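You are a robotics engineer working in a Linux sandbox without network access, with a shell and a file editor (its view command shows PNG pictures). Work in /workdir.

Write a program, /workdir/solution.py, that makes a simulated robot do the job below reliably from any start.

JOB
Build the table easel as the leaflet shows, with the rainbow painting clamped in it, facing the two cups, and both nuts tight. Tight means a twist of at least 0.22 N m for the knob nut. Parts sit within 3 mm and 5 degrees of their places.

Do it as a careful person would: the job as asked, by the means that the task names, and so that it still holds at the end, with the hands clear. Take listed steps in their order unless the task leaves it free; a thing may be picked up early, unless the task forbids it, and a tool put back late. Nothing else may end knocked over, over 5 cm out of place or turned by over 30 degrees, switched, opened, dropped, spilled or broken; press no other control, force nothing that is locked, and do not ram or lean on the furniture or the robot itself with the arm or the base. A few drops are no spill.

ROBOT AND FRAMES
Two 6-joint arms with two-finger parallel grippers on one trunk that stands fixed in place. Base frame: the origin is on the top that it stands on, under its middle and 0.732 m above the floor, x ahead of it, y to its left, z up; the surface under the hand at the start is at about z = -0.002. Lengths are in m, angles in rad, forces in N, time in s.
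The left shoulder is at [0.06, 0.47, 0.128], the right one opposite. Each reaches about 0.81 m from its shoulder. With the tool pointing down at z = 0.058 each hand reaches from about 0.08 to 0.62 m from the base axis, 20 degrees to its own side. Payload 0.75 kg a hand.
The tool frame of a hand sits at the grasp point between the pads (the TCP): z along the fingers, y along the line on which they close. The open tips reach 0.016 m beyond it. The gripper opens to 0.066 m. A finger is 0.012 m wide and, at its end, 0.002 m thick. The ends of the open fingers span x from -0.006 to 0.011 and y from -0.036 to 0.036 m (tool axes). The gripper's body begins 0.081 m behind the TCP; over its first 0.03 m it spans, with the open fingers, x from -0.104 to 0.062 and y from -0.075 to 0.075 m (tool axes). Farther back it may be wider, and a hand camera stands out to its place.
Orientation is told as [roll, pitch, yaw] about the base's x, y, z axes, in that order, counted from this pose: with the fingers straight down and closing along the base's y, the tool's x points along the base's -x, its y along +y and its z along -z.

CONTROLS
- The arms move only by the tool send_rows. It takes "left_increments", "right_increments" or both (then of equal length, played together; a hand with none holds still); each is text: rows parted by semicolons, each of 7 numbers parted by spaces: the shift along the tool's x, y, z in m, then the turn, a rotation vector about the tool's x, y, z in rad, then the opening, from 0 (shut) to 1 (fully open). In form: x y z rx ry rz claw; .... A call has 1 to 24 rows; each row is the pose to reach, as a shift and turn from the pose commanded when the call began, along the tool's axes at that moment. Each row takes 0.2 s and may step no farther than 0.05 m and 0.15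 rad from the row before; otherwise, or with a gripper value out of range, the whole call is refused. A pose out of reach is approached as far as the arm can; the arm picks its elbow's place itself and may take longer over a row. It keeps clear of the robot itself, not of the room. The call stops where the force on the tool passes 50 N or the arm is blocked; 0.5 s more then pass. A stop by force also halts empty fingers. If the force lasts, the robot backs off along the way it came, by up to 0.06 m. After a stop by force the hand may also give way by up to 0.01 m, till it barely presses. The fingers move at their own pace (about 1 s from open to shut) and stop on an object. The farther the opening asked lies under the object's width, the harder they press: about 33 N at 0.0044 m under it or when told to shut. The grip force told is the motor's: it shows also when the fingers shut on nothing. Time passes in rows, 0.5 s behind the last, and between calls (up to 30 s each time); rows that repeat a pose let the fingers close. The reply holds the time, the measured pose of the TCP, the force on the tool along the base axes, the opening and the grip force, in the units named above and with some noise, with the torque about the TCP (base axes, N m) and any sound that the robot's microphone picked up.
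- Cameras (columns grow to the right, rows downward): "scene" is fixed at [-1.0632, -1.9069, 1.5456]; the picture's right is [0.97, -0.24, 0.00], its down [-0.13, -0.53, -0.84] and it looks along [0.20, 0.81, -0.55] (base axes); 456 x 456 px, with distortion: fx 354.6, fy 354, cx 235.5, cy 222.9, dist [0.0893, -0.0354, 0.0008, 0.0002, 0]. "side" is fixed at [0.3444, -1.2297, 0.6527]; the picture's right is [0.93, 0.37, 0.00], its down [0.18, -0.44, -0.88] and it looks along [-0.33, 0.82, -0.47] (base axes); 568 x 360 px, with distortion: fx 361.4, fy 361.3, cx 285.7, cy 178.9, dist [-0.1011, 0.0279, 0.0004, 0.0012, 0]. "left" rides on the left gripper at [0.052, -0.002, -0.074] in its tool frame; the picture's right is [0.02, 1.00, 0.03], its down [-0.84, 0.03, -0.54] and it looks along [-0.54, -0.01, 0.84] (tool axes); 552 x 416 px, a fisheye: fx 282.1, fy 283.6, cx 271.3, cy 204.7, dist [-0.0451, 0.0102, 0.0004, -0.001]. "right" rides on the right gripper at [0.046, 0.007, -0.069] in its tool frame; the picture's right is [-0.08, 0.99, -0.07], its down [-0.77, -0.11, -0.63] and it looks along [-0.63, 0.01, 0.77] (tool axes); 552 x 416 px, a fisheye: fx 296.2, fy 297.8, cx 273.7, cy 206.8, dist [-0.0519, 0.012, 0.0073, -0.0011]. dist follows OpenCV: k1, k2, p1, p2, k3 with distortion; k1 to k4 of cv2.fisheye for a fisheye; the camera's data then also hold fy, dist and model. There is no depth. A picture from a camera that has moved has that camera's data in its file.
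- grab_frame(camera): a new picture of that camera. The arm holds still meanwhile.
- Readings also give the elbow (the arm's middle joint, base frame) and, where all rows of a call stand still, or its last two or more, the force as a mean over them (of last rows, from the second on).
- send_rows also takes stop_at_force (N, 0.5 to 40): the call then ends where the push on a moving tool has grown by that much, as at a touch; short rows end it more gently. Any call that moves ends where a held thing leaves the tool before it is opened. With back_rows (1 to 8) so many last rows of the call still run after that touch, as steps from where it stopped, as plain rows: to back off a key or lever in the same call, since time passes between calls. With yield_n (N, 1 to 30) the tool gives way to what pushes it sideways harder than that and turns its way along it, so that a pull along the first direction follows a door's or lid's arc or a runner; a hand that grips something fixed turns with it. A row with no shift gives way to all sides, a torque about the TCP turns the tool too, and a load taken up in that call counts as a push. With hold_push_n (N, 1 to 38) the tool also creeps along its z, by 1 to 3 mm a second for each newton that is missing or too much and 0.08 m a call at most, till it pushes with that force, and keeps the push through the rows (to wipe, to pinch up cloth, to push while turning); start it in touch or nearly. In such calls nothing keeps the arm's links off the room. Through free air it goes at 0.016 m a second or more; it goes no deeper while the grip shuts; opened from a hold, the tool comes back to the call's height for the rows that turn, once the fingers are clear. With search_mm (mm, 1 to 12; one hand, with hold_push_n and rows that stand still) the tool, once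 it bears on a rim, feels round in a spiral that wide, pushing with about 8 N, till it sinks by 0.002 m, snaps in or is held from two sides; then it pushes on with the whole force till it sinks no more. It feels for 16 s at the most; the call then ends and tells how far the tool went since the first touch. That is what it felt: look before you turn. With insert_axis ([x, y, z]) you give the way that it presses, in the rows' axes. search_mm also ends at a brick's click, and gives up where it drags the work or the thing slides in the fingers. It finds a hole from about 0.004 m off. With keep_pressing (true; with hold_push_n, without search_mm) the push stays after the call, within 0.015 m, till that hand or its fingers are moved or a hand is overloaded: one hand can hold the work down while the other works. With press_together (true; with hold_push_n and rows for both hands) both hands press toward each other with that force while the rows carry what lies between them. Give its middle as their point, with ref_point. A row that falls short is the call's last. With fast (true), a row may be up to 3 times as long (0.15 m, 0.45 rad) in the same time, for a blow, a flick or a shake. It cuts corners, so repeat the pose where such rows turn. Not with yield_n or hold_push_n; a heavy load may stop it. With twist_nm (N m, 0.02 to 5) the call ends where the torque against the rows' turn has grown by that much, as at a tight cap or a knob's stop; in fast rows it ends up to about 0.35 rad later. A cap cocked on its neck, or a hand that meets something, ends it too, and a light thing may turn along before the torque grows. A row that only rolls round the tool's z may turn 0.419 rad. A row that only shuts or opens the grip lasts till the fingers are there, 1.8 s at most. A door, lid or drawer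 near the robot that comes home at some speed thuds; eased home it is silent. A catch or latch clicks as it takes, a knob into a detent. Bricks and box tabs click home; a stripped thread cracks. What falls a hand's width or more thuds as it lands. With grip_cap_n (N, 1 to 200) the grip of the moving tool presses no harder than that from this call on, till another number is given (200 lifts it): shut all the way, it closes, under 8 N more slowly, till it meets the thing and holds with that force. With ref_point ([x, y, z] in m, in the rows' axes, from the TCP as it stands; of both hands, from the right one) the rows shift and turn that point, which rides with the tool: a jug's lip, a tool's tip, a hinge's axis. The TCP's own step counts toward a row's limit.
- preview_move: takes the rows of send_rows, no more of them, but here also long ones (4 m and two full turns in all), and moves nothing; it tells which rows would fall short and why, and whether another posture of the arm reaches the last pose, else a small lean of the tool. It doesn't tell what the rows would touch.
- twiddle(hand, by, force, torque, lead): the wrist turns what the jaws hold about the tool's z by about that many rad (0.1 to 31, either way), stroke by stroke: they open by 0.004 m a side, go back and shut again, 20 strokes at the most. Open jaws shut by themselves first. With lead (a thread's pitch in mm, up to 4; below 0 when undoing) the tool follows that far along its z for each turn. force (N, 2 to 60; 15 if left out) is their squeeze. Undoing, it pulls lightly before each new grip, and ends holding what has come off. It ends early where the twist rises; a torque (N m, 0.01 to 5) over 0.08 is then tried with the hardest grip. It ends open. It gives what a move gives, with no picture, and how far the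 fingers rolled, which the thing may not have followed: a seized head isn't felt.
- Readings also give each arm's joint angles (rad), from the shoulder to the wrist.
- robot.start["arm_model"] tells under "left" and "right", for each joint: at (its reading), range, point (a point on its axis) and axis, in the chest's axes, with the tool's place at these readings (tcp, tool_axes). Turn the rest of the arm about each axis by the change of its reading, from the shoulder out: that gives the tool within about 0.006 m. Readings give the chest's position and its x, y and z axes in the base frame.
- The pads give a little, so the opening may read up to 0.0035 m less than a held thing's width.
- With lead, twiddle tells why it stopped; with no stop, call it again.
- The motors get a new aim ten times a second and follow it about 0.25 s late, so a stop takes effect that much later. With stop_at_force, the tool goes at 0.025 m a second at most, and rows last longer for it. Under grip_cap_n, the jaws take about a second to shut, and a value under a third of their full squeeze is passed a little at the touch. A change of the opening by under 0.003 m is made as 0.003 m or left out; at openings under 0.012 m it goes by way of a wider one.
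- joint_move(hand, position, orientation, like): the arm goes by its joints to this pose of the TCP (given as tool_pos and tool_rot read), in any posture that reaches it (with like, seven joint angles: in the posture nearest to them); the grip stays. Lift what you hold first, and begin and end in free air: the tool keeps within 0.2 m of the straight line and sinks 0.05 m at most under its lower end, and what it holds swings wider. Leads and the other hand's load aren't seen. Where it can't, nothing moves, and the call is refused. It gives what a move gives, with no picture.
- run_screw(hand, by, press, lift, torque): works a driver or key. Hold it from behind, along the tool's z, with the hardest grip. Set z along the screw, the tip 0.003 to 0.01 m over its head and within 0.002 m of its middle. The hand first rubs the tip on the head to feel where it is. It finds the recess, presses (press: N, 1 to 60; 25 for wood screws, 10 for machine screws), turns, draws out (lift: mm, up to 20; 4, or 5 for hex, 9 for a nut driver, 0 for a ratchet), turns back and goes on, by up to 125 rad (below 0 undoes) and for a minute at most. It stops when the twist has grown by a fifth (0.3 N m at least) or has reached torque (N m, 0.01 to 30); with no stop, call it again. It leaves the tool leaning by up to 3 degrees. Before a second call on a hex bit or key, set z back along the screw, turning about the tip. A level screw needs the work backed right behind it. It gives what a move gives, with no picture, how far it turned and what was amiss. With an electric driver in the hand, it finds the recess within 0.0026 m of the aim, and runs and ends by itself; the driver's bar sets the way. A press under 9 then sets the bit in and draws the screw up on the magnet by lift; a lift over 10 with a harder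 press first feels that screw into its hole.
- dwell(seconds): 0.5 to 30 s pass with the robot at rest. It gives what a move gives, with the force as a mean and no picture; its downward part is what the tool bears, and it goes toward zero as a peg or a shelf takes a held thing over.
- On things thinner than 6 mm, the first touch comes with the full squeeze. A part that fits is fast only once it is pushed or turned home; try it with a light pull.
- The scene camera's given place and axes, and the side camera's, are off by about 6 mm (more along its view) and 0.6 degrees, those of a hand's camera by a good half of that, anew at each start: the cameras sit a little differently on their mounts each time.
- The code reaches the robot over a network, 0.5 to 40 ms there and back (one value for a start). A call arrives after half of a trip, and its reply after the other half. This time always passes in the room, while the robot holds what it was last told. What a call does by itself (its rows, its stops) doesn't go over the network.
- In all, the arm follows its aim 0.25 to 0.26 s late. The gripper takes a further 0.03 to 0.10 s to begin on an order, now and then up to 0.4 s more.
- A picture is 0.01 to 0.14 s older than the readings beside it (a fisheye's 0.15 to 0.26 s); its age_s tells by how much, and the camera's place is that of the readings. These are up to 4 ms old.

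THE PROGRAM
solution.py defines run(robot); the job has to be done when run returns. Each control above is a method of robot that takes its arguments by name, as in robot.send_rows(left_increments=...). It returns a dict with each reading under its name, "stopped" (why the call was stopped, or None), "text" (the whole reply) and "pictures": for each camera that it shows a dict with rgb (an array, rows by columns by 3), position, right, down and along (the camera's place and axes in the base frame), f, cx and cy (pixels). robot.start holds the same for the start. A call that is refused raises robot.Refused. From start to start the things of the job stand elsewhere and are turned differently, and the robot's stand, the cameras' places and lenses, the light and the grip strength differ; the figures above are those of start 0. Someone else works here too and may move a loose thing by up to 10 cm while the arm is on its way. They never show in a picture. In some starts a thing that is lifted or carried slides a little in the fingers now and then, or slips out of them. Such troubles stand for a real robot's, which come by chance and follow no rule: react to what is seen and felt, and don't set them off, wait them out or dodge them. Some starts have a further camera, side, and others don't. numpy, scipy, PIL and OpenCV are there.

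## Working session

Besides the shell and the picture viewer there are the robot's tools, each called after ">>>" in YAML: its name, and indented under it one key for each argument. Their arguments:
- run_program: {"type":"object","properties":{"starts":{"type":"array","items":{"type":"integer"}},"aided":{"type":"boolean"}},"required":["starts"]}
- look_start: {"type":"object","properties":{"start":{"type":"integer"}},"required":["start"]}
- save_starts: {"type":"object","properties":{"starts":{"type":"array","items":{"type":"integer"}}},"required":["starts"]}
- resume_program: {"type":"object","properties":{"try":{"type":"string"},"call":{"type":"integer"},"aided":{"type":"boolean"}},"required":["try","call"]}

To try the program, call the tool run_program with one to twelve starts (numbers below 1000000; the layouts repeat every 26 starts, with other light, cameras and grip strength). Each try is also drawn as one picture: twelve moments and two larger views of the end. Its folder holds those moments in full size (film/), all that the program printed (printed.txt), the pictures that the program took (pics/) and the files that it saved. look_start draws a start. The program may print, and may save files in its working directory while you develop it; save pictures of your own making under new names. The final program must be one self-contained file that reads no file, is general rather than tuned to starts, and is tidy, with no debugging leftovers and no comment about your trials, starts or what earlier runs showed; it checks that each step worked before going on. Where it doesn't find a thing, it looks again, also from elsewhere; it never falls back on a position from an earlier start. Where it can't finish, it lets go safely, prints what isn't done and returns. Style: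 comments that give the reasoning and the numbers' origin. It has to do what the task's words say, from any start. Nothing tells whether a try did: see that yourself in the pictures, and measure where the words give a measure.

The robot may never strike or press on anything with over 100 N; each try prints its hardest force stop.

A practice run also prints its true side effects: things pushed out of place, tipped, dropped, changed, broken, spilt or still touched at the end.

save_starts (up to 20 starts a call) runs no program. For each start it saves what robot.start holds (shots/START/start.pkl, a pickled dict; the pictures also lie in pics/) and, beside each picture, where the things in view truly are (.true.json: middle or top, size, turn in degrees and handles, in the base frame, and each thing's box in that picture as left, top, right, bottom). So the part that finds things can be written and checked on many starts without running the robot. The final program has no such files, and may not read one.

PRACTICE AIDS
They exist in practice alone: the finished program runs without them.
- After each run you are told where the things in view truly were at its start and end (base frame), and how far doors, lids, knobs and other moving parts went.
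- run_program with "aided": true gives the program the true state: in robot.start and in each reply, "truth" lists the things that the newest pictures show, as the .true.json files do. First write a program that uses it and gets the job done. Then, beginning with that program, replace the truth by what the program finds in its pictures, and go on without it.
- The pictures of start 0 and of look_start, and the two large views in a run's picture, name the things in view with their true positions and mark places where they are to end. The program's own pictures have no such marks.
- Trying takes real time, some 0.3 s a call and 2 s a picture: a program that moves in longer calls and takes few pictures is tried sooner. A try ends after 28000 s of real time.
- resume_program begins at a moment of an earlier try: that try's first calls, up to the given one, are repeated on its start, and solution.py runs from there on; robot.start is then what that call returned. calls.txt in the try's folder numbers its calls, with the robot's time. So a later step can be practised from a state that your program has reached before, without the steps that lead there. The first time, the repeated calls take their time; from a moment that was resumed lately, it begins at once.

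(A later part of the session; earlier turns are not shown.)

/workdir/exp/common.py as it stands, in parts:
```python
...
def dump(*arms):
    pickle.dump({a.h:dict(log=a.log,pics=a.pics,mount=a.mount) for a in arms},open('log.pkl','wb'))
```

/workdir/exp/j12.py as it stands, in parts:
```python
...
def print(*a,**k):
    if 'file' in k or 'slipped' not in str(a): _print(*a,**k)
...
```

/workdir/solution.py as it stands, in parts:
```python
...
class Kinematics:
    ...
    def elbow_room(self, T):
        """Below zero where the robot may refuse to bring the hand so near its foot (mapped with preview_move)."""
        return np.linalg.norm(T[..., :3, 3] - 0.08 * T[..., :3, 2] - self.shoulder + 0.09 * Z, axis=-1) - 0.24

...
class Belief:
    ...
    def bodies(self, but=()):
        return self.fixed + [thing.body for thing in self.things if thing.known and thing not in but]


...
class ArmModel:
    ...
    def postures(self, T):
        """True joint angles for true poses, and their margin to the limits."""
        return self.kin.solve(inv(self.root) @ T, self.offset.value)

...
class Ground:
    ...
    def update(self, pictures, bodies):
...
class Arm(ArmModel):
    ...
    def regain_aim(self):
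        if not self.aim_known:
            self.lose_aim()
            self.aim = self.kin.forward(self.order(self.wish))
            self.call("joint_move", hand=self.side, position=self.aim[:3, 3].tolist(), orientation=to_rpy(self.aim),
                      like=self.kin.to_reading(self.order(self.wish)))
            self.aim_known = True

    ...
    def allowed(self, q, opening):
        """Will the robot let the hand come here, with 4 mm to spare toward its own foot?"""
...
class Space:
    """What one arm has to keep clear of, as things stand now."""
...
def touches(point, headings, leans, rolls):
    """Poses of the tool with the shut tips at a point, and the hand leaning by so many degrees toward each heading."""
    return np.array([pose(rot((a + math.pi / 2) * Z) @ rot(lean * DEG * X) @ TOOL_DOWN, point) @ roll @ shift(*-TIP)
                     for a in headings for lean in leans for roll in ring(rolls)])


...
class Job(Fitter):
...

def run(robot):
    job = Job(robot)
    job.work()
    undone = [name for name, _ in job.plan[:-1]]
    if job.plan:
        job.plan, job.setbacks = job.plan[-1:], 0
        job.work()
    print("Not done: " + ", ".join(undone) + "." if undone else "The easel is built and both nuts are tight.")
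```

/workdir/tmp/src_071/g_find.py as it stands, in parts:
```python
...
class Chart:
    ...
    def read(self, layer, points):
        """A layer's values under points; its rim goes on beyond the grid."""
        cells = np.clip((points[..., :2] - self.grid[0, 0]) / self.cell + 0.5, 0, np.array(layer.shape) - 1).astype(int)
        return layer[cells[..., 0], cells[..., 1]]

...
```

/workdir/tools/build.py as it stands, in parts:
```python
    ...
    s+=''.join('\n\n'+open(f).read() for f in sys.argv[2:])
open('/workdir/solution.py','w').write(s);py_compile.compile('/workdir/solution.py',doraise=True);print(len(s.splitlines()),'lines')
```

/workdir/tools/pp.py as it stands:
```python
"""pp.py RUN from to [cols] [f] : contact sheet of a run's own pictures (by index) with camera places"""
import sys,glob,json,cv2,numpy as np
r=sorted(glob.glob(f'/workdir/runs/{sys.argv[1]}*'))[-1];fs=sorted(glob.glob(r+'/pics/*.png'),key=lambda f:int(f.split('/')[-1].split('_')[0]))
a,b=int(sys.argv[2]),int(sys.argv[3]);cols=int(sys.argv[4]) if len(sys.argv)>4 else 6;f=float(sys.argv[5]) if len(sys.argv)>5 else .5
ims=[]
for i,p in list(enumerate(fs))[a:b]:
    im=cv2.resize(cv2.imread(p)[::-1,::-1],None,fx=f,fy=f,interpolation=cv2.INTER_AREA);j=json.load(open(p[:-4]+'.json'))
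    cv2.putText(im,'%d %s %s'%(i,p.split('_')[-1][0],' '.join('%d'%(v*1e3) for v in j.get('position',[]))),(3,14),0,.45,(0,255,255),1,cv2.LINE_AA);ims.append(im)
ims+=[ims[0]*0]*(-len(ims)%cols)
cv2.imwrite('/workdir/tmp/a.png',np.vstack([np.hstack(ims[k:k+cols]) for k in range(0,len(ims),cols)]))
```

```bash
cd /workdir && for d in runs/06[89]* runs/070* runs/071*; do echo $d $(wc -l < $d/calls.txt) prev $(grep -c preview $d/calls.txt) grab $(grep -c grab $d/calls.txt); done 2>/dev/null; for s in 401 402 403 404; do echo == $s; awk '{print $1,$2,$3,$4}' runs/071_start$s/calls.txt | head -3;  python3 - <<EOF
L=open('runs/071_start$s/calls.txt').read().splitlines()
run=0;out=[]
for i,l in enumerate(L):
    if 'preview' in l: run+=1
    else:
        if run: out.append((i-run,run,l.split()[-2:] ))
        run=0
print([(a,b) for a,b,c in out])
EOF
done; grep -n "elbow_room" -B1 -A8 src/b_kin.py; grep -n "allowed(" src/*.py
```

```text
runs/068_start174 prev grab
runs/068_start219 prev grab
runs/068_start220 prev grab
runs/068_start222 prev grab
runs/068_start223 prev grab
runs/068_start224 prev grab
runs/068_start242 prev grab
runs/069_start301 1995 prev 321 grab 270
runs/069_start302 2220 prev 246 grab 315
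runs/069_start303 1850 prev 411 grab 250
runs/069_start304 2713 prev 1002 grab 282
runs/069_start305 1317 prev 376 grab 310
runs/070_start305 prev grab
runs/070_start307 prev grab
runs/070_start308 prev grab
runs/070_start309 prev grab
runs/070_start310 prev grab
runs/070_start311 prev grab
runs/070_start312 prev grab
runs/071_start401 2579 prev 1023 grab 249
runs/071_start402 4031 prev 2374 grab 260
runs/071_start403 4498 prev 3268 grab 326
runs/071_start404 2012 prev 616 grab 240
runs/071_start405 759 prev 0 grab 308
== 401
1 0.8 s joint_move
2 2.5 s send_rows
3 3.2 s joint_move
[(237, 65), (411, 5), (490, 4), (540, 221), (894, 23), (985, 395), (1443, 240), (1759, 64), (2247, 6)]
== 402
1 0.7 s joint_move
2 4.7 s send_rows
3 5.4 s joint_move
[(62, 585), (672, 3), (710, 16), (992, 10), (1066, 29), (1142, 410), (1758, 335), (2245, 496), (2804, 353), (3204, 137)]
== 403
1 0.8 s joint_move
2 4.9 s send_rows
3 5.7 s joint_move
[(118, 21), (161, 456), (679, 42), (767, 179), (1055, 9), (1162, 2551), (3878, 10)]
== 404
1 0.8 s joint_move
2 3.9 s send_rows
3 4.7 s joint_move
[(68, 13), (100, 52), (306, 2), (383, 47), (591, 1), (729, 163), (985, 116), (1187, 122), (1749, 69), (1862, 31)]
59-
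60:    def elbow_room(self, T):
61-        """Below zero where the robot may refuse to bring the hand so near its foot (mapped with preview_move)."""
62-        return np.linalg.norm(T[..., :3, 3] - 0.08 * T[..., :3, 2] - self.shoulder + 0.09 * Z, axis=-1) - 0.24
63-
64-    def solve(self, T, offset=0.0):
65-        """Joint angles (elbow up, wrist bent forward) for one pose or a stack of them, and the margin in rad
66-        to the nearest limit; the margin is below zero out of reach. The limits shift with the joints' offset."""
67-        R = T[..., :3, :3]
68-        w = T[..., :3, 3] - self.hand * R[..., 2] - self.shoulder
src/h_arm.py:100:    def allowed(self, q, opening):
src/j_plan.py:287:                cost[k] += lack[k].max() / (30 * MM) if space.arm.allowed(tightest, opening) else np.inf
```

```bash
cd /workdir && tools/py tools/pp.py 071_start405 0 42 7 0.42
```

```text
Traceback (most recent call last):
  File "/workdir/tools/pp.py", line 10, in <module>
    cv2.imwrite('/workdir/tmp/a.png',np.vstack([np.hstack(ims[k:k+cols]) for k in range(0,len(ims),cols)]))
                                                ~~~~~~~~~^^^^^^^^^^^^^^^
ValueError: all the input array dimensions except for the concatenation axis must match exactly, but along dimension 0, the array at index 0 has size 192 and the array at index 1 has size 175
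```

View /workdir/tmp/a.png

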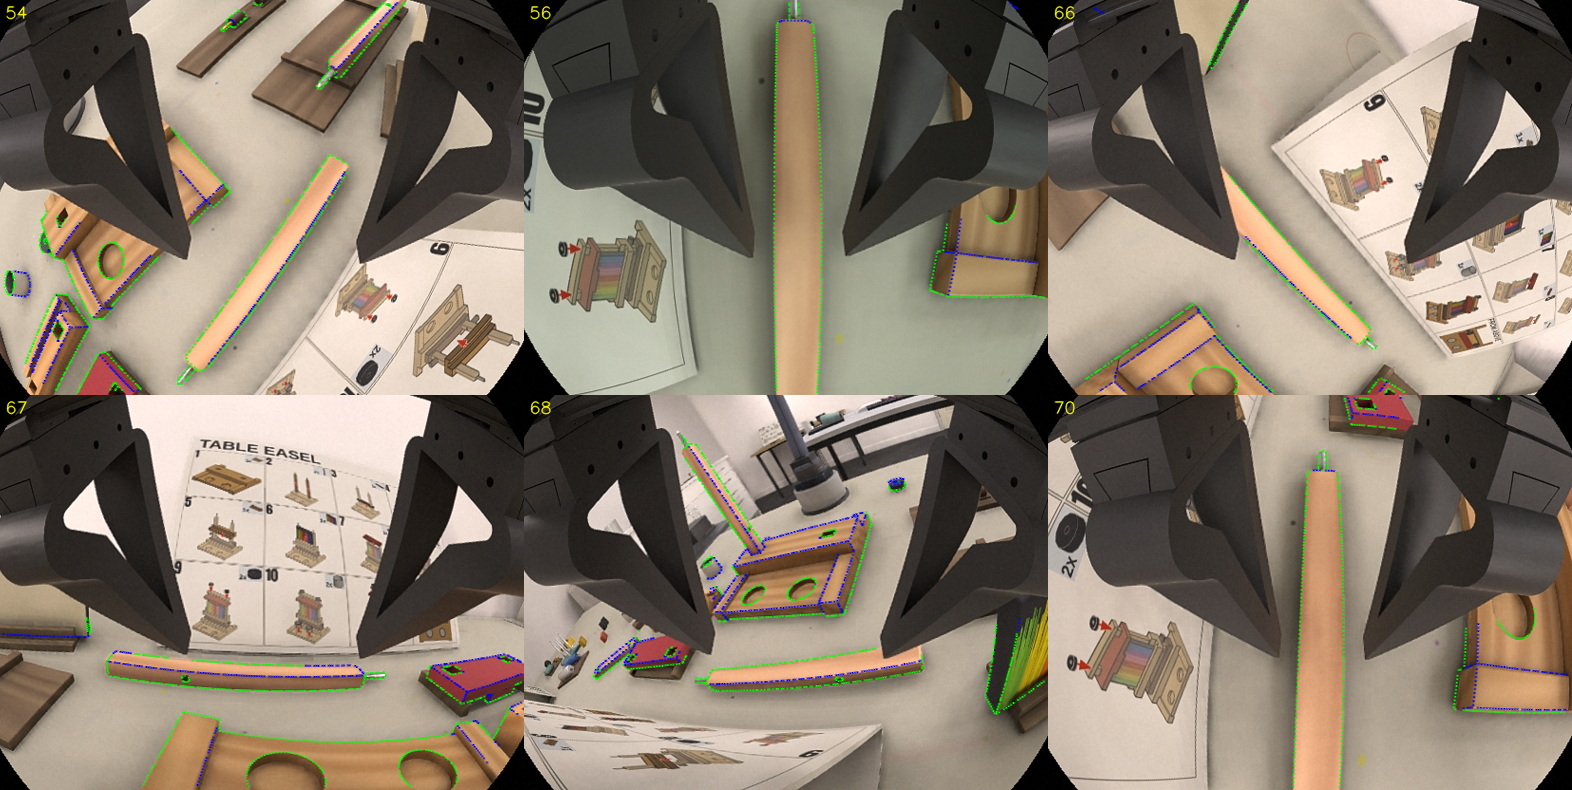

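```bash
cd /workdir && sed -i "s#fs=sorted(glob.glob(r+'/pics/\*.png')#fs=sorted(glob.glob(r+'/pics/*t.png')#" tools/pp.py && tools/py tools/pp.py 071_start405 26 68 7 0.42
python3 - <<'EOF'
src=open('/workdir/tmp/final_071.py').read()
src=src[:src.rindex('def run(robot):')]
src+='''
def run(robot):
    import time, pickle
    job=Job(robot); rng=np.random.default_rng(); out=[]; t0=time.time()
    arm=job.arms[int(rng.integers(2))]
    arm.regain_aim()
    job.ground.update([], job.belief.bodies()) if 0 else None
    while time.time()-t0<50:
        r,a=rng.uniform(0.11,0.27),rng.uniform(-0.3,1.6)*-np.sign(arm.kin.shoulder[1])
        p=arm.kin.shoulder*[1,1,0]+[r*math.cos(a),r*math.sin(a),rng.uniform(0.005,0.04)]
        T=touches(p,[rng.uniform(0,6.3)],[rng.uniform(0,55)],24)[rng.integers(24)]
        q,m=arm.postures(T)
        if m<0.04 or not -0.085<arm.kin.elbow_room(T)<0: continue
        op=rng.choice([0.028,0.044,0.066])
        c=Space(arm,job.ground,other_arm=False)
        t=time.time(); ok=arm.allowed(q,op); out.append((arm.side,q,T,op,ok,time.time()-t,arm.kin.elbow_room(T)))
    pickle.dump(out,open('prev.pkl','wb'))
    print(len(out),[(v,sum(o[4]==v for o in out),round(np.mean([o[5] for o in out if o[4]==v] or [0]),2)) for v in (True,False)])
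    raise SystemError('probe only')
'''
open('/workdir/solution.py','w').write(src)
EOF
```

```text
(no output)
```

>>> run_program:
  starts: [403,402]
  aided: true

```text
start 403: the program crashed; ended at 16 s after 592 calls; force stops 0; side effects: none; picture: runs/072_start403/film.png
truly, at the start (base frame, m): easel base middle [0.135, 0.178, 0.015], turned -1.0 degrees; upright middle [0.281, 0.477, 0.024], turned 156.0 degrees; upright middle [0.348, 0.444, 0.022], turned -107.0 degrees; ledge peg middle [0.355, -0.299, 0.013], turned 51.0 degrees; ledge peg middle [0.399, -0.335, 0.013], turned 33.0 degrees; foot rail middle [0.216, 0.462, 0.005], turned 71.0 degrees; ledge middle [0.175, -0.262, 0.013], turned -31.0 degrees; rainbow painting middle [0.5, 0.341, 0.046], turned -74.0 degrees; clamp bar middle [0.339, -0.054, 0.009], turned -77.0 degrees; head rail middle [0.13, -0.11, 0.003], turned 144.0 degrees; steel cup middle [0.174, 0.028, 0.012], turned 19.0 degrees; steel cup middle [0.292, -0.207, 0.012], turned 91.0 degrees; knob nut middle [0.356, 0.1, 0.004], turned 117.0 degrees; knob nut middle [0.332, 0.25, 0.004], turned 59.0 degrees; clamp rest middle [0.391, -0.027, 0.004], turned -80.0 degrees; leaflet middle [0.583, 0.047, 0.127], turned -90.0 degrees
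truly, at the end (base frame, m): easel base middle [0.135, 0.178, 0.015], turned -1.0 degrees; upright middle [0.281, 0.477, 0.024], turned 156.0 degrees; upright middle [0.348, 0.444, 0.022], turned -107.0 degrees; ledge peg middle [0.355, -0.299, 0.013], turned 51.0 degrees; ledge peg middle [0.399, -0.335, 0.013], turned 33.0 degrees; foot rail middle [0.216, 0.462, 0.005], turned 71.0 degrees; ledge middle [0.175, -0.262, 0.013], turned -31.0 degrees; rainbow painting middle [0.5, 0.341, 0.046], turned -74.0 degrees; clamp bar middle [0.339, -0.054, 0.009], turned -77.0 degrees; head rail middle [0.13, -0.11, 0.003], turned 144.0 degrees; steel cup middle [0.174, 0.028, 0.012], turned 19.0 degrees; steel cup middle [0.292, -0.207, 0.012], turned 91.0 degrees; knob nut middle [0.356, 0.1, 0.004], turned 117.0 degrees; knob nut middle [0.332, 0.25, 0.004], turned 59.0 degrees; clamp rest middle [0.391, -0.027, 0.004], turned -80.0 degrees; leaflet middle [0.583, 0.047, 0.127], turned -90.0 degrees
591 [(True, 383, np.float64(0.07)), (False, 208, np.float64(0.1))]
Traceback (most recent call last):
  File "solution.py", line 2873, in run
    raise SystemError('probe only')
SystemError: probe only

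start 402: the program crashed; ended at 20 s after 564 calls; force stops 0; side effects: none; picture: runs/072_start402/film.png
truly, at the start (base frame, m): easel base middle [0.413, 0.028, 0.011], turned -72.0 degrees; upright middle [0.328, 0.3, 0.018], turned -75.0 degrees; upright middle [0.379, 0.316, 0.018], turned -75.0 degrees; foot rail middle [0.526, -0.405, 0.001], turned -147.0 degrees; ledge middle [0.333, -0.429, 0.009], turned -131.0 degrees; rainbow painting middle [0.482, 0.321, 0.049], turned -111.0 degrees; clamp bar middle [0.67, -0.312, 0.0], turned 106.0 degrees; head rail middle [0.172, -0.123, -0.001], turned 89.0 degrees; steel cup middle [0.288, -0.113, 0.008], turned 59.0 degrees; steel cup middle [0.489, -0.318, 0.008], turned -20.0 degrees; knob nut middle [0.229, 0.028, 0.0], turned 24.0 degrees; knob nut middle [0.236, -0.053, 0.0], turned -84.0 degrees; leaflet middle [0.627, 0.028, 0.126], turned -84.0 degrees; upright board middle [0.356, 0.319, 0.002], turned -75.0 degrees; clamp rest middle [0.447, -0.179, -0.001], turned 117.0 degrees; slotted block middle [0.482, 0.321, 0.003], turned -111.0 degrees
truly, at the end (base frame, m): easel base middle [0.413, 0.028, 0.011], turned -72.0 degrees; upright middle [0.328, 0.3, 0.018], turned -75.0 degrees; upright middle [0.379, 0.316, 0.018], turned -75.0 degrees; foot rail middle [0.526, -0.405, 0.001], turned -147.0 degrees; ledge middle [0.333, -0.429, 0.009], turned -131.0 degrees; rainbow painting middle [0.482, 0.321, 0.049], turned -111.0 degrees; clamp bar middle [0.67, -0.312, 0.0], turned 106.0 degrees; head rail middle [0.172, -0.123, -0.001], turned 89.0 degrees; steel cup middle [0.288, -0.113, 0.008], turned 59.0 degrees; steel cup middle [0.489, -0.318, 0.008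], turned -20.0 degrees; knob nut middle [0.229, 0.028, 0.0], turned 24.0 degrees; knob nut middle [0.236, -0.053, 0.0], turned -84.0 degrees; leaflet middle [0.627, 0.028, 0.126], turned -84.0 degrees; upright board middle [0.356, 0.319, 0.002], turned -75.0 degrees; clamp rest middle [0.447, -0.179, -0.001], turned 117.0 degrees; slotted block middle [0.482, 0.321, 0.003], turned -111.0 degrees
563 [(True, 370, np.float64(0.08)), (False, 193, np.float64(0.11))]
Traceback (most recent call last):
  File "solution.py", line 2873, in run
    raise SystemError('probe only')
SystemError: probe only
```

```bash
cd /workdir && cp tmp/final_071.py solution.py
```

```text
(no output)
```

View /workdir/tmp/a.png

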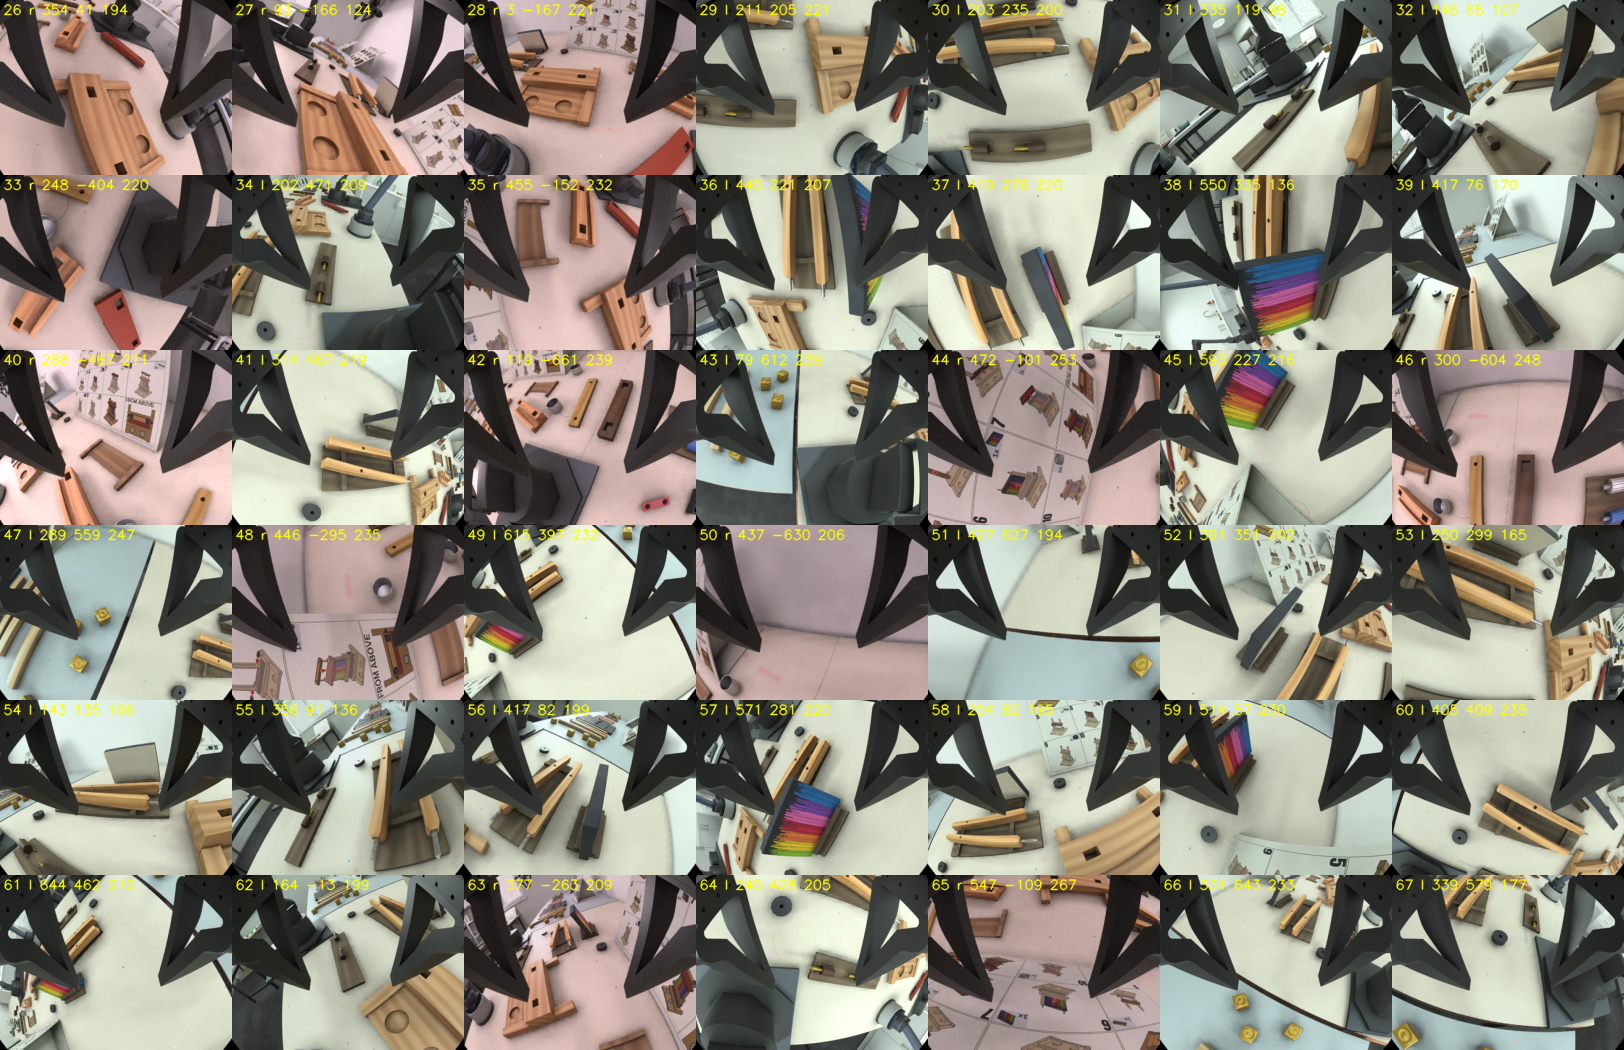

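```bash
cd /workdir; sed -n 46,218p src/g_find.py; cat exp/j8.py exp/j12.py
```

```text
    def views(self, height, slant=2.1):
        """For each picture: its pixel for each cell, the cells it shows from near enough, and their distance."""
        points = np.dstack([self.grid, np.full(self.grid.shape[:2], height)])
        for picture in self.pictures:
            pixels = picture.locate().project(points)
            far = np.linalg.norm(points - picture.eye, axis=2)
            shown = far < np.minimum(picture.sight[picture.cell(pixels)], slant * (picture.eye[2] - height))
            yield picture, pixels, shown, far[shown]

    def read(self, layer, points):
        """A layer's values under points; its rim goes on beyond the grid."""
        cells = np.clip((points[..., :2] - self.grid[0, 0]) / self.cell + 0.5, 0, np.array(layer.shape) - 1).astype(int)
        return layer[cells[..., 0], cells[..., 1]]

    def edges(self, stuff, height):
        """For 12 directions, 0 to 1 in each cell: is there an edge with the material on that side?"""
        if (stuff, height) not in self.layers:
            weights = np.ones(self.grid.shape[:2], np.float32)
            total = np.array([0.15 * weights] * 12)
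            for picture, pixels, shown, far in self.views(height):
                along_x, along_y = [g[shown] for g in np.gradient(pixels, axis=(0, 1))]
                cells, weight = picture.cell(pixels[shown]), far ** -3
                weights[shown] += weight
                for i, angle in enumerate(np.arange(12) * math.pi / 6):
                    tangent = math.cos(angle) * along_y - math.sin(angle) * along_x
                    way = np.round(np.arctan2(tangent[:, 0], -tangent[:, 1]) * 6 / math.pi).astype(int) % 12
                    off = picture.edge_distance(stuff)[(way, *cells)] * far / (4 * picture.focal[0] * 1.2 * self.cell)
                    total[i][shown] += weight / (1 + off ** 2)
            self.layers[stuff, height] = total / weights
        return self.layers[stuff, height]

    def candidates(self, rest, size, most, within=True):
        """The poses at which a resting shape's outline fits best, with their scores."""
        heights = np.round((rest.points[:, 2] + rest.lift) * size / (4 * MM)) * 4 * MM
        pad, (rows, columns) = int(rest.shape.radius * size / self.cell) + 1, self.grid.shape[:2]
        layers = {key: np.pad(self.edges(*key), ((0, 0), (pad, pad), (pad, pad)))
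                  for key in sorted(set(zip(rest.stuff, heights)))}
        yaws = np.arange(0, 2 * math.pi / rest.turns, min(0.2, 2.2 / pad)) if rest.turns else [0]
        peaks = []
        for yaw in yaws:
            score = np.zeros((rows, columns), np.float32)
            places = np.round(rest.points @ rot(yaw * Z).T * size / self.cell).astype(int) + pad
            ways = np.round((rest.ways + yaw) * 6 / math.pi).astype(int) % 12
            for (i, j, _), way, *key in zip(places, ways, rest.stuff, heights):
                score += layers[tuple(key)][way, i:i + rows, j:j + columns]
            top = np.flatnonzero((score >= cv2.dilate(score, np.ones((9, 9)))) & within)
            peaks += [(score.flat[k] / len(ways), self.grid.reshape(-1, 2)[k], yaw)
                      for k in top[np.argsort(-score.flat[top])[:most]]]
        chosen = []
        for score, xy, yaw in sorted(peaks, key=lambda peak: -peak[0]):
            if len(chosen) < most and all(norm(xy - p) > 10 * self.cell or abs(wrap(yaw - a)) > 0.7
                                          for _, p, a in chosen):
                chosen.append((score, xy, yaw))
        return [(score, rest, rest.at(xy, yaw, size)) for score, xy, yaw in chosen]


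def prominence(picture, body):
    """How much of a body a picture shows, and how large."""
    points = body.world(body.shape.points[::len(body.shape.points) // 40])
    return picture.locate().shows(points).mean() ** 2 / norm(body.middle - picture.eye)


def examine(thing, pictures, most=4):
    """Fit a thing in the pictures that show it best and learn from them. Tells, from 0 to 1, how well it fits."""
    found = total = 0.0
    for picture in sorted(pictures, key=lambda p: -prominence(p, thing.body))[:most]:
        fit = Fit(picture, thing)
        if fit.count >= 12:
            found += fit.count * (fit.quality * fit.colour_match() - 0.01 * norm(fit.x))
            total += fit.count
            if found < 0.3 * total:
                break
            if fit.quality > 0.55:
                fit.accept()
    return found / (total + 8)


def choose(thing, candidates, pictures, mm=4, least=0.5):
    """Try the candidate poses in turn and keep the best, if it fits well enough."""
    belief = thing.belief
    before, best = belief.save(), (least, None)
    for _, rest, T in candidates:
        points = Body(thing.shape, T, belief.size).world(thing.shape.points[::5])
        if all((body.distance(points) < 0).mean() < 0.15 for body in belief.bodies(but=[thing])):
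            rest.put(thing, T, mm, min(8, mm * MM / thing.shape.radius / DEG))
            # Far to the side lie the things of other benches, so there a find has to be more convincing.
            quality = examine(thing, pictures) - 0.2 * ramp(abs(points[:, 1].mean()), 0.56, 0.68)
            # So has one that was free to tilt, all the more if it has sunk into the table.
            sunk = -thing.body.world(thing.shape.corners)[:, 2].min()
            quality -= (rest.rough[1] > 10) * (0.06 + ramp(sunk, 3 * MM, 30 * MM))
            LOG(thing.name, "cand", round(float(_), 2), (apply(T, thing.shape.middle) * 1e3).round(), round(heading(T[:3, :3] @ rest.R[0]) / DEG), round(quality, 2), level=2)
            if quality > best[0]:
                best = quality, belief.save()
            belief.restore(before)
    if best[1]:
        belief.restore(best[1])
    return best[0] if best[1] else 0


BENCH = np.array([(-0.05, -0.82), (0.76, 0.82)])      # the part of the table that the hands can get at


def find_leaflets(pictures):
    """Leaflets are as pale as the room, so they are found by their pattern: drawings with white between them."""
    chart, layers = Chart(pictures, (0.1, -1.2), (1.1, 1.2), 8 * MM), []
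    for height in DRAWING_HEIGHTS:
        total, count = np.zeros((2, *chart.grid.shape[:2]))
        for picture, pixels, shown, _ in chart.views(height, slant=6):
            total[shown] += picture.ink[picture.cell(pixels[shown])] - 0.5
            count += shown
        layers.append(cv2.GaussianBlur(total / (count + 0.3), (0, 0), 0.8))

    def score(guesses):
        x, y, yaw, size = guesses.T[..., None]
        total = 0
        for layer, height in zip(layers, DRAWING_HEIGHTS):
            u, v = size * np.add.outer([0, -0.043, 0.043], DRAWING_COLUMNS)[:, None], size * height * math.tan(30 * DEG)
            ink = chart.read(layer, np.stack([x + u * np.cos(yaw) - v * np.sin(yaw),
                                              y + u * np.sin(yaw) + v * np.cos(yaw)], -1))
            total += (ink[0] - ink[1:].max(0)).mean(1) / len(layers)
        return total

    random, found = np.random.default_rng(0), []
    low, high = np.array([0.3, -1, -130 * DEG, 0.9]), np.array([0.85, 1, -50 * DEG, 1.1])     # facing the robot
    everywhere = random.uniform(low, high, (150000, 4))
    everywhere = everywhere[np.argsort(-np.concatenate([score(some) for some in np.split(everywhere, 15)]))]
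    while len(everywhere):
        best = seek(lambda guesses: -score(guesses.clip(low, high)), everywhere[:100],
                    (0.015, 0.015, 0.06, 0.03), random).clip(low, high)
        LOG("leaflet", score(best[None]), best)
        if score(best[None])[0] < 0.35:
            break
        x, y, yaw, size = best
        found.append(Body(LEAFLET, shift(x, y) @ turn(yaw * Z), size))
        everywhere = everywhere[abs(everywhere[:, 1] - y) > 0.42]
    return found


class Ground:
    """Where the table is bare, leaving the kit's parts aside: not under a board, a stand or a neighbour's things.

    room holds the distance to the next spot that isn't known to be bare, clutter to one that is known not to be.
    """

    def __init__(self):
        self.chart = Chart([], *BENCH, 5 * MM)
        self.votes = np.zeros(self.chart.grid.shape[:2])
        self.room = self.clutter = self.votes + 1

    def update(self, pictures, bodies):
        self.chart.pictures = pictures
        points = np.dstack([self.chart.grid, 0 * self.votes])
        for picture, pixels, shown, far in self.chart.views(0):
            light, rg, gb = [tone[picture.cell(pixels[shown])] for tone in picture.tones]
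            bare = (light > -0.45) & (abs(rg) < 0.13) & (abs(rg + gb) < 0.17)
            open_view = cast(bodies, picture.eye, unit(points[shown] - picture.eye))[4] < 0
            # A board hides some bare table from each side, so one sight of the table outweighs two of a board.
            self.votes[shown] += open_view * np.where(bare, 2.5, -1) / far ** 2
        for body in bodies:
            if body.shape is not LEAFLET and abs(body.world(body.shape.corners)[:, 2].min()) < 2 * MM:
                under = body.distance(points + 2 * MM * Z) < np.where(self.votes == 0, 25 * MM, 4 * MM)
                self.votes[under] = np.maximum(self.votes[under], 1)
        speck = np.ones((3, 3))
        taken = ndimage.binary_closing(ndimage.binary_opening(self.votes <= 0, speck), speck, 2)
        self.room = ndimage.distance_transform_edt(~taken) * self.chart.cell
        self.clutter = ndimage.distance_transform_edt(~(taken & (self.votes < 0))) * self.chart.cell

    def gaps(self, layer, bodies):
        """One of the two layers with bodies added to it; below zero inside whatever is in the way."""
        points = np.dstack([self.chart.grid, 0 * layer])
        layer = np.min([layer] + [body.distance(points + min(body.middle[2], 15 * MM) * Z) for body in bodies], 0)
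        return layer - ndimage.distance_transform_edt(layer <= 0) * self.chart.cell
# full job; some parts are let fall on the way to their seats
_carry,_follow=Fitter.carry,Arm.follow
def carry(s,arm,seat):
    if arm.load.name in DEV['drops']: DEV['drops'].remove(arm.load.name);DEV['drop']=True
    return _carry(s,arm,seat)
def follow(s,postures,pace=1.0):
    if DEV.get('drop') and s.load and pace==.7:
        DEV['drop']=False;ends=[s.wish,*postures];t=DEV['rng'].uniform(0.05,0.6)*(len(ends)-1);k=int(t)
        _follow(s,ends[1:k+1]+[ends[k]+(t-k)*(ends[k+1]-ends[k])],pace);LOG('DROP',s.load.name,s.load.body.middle*1e3)
        s.grip(OPEN);s.shut()
    return _follow(s,postures,pace)
Fitter.carry,Arm.follow=carry,follow
_print=print
def print(*a,**k):
    if 'file' in k or 'slipped' not in str(a): _print(*a,**k)
def run(robot):
    eye=np.array(robot.start['pictures']['left']['position']);DEV['rng']=np.random.default_rng(int(abs(eye).sum()*1e5))
    DEV['drops']=[] if norm(eye-EYE305)<3e-4 else list(DEV['rng'].permutation(list(KINDS)[1:])[:5])
    job=begin(robot)
    try:
        job.work();mark('end');print([n for n,_ in job.plan][:1],DEV['calls'])
    except Exception: LOG(traceback.format_exc()[-500:],level=0)
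    flush_pic()
EYE305= [0.2825, 0.1014, 0.2838]cat: exp/j8.py: No such file or directory
```

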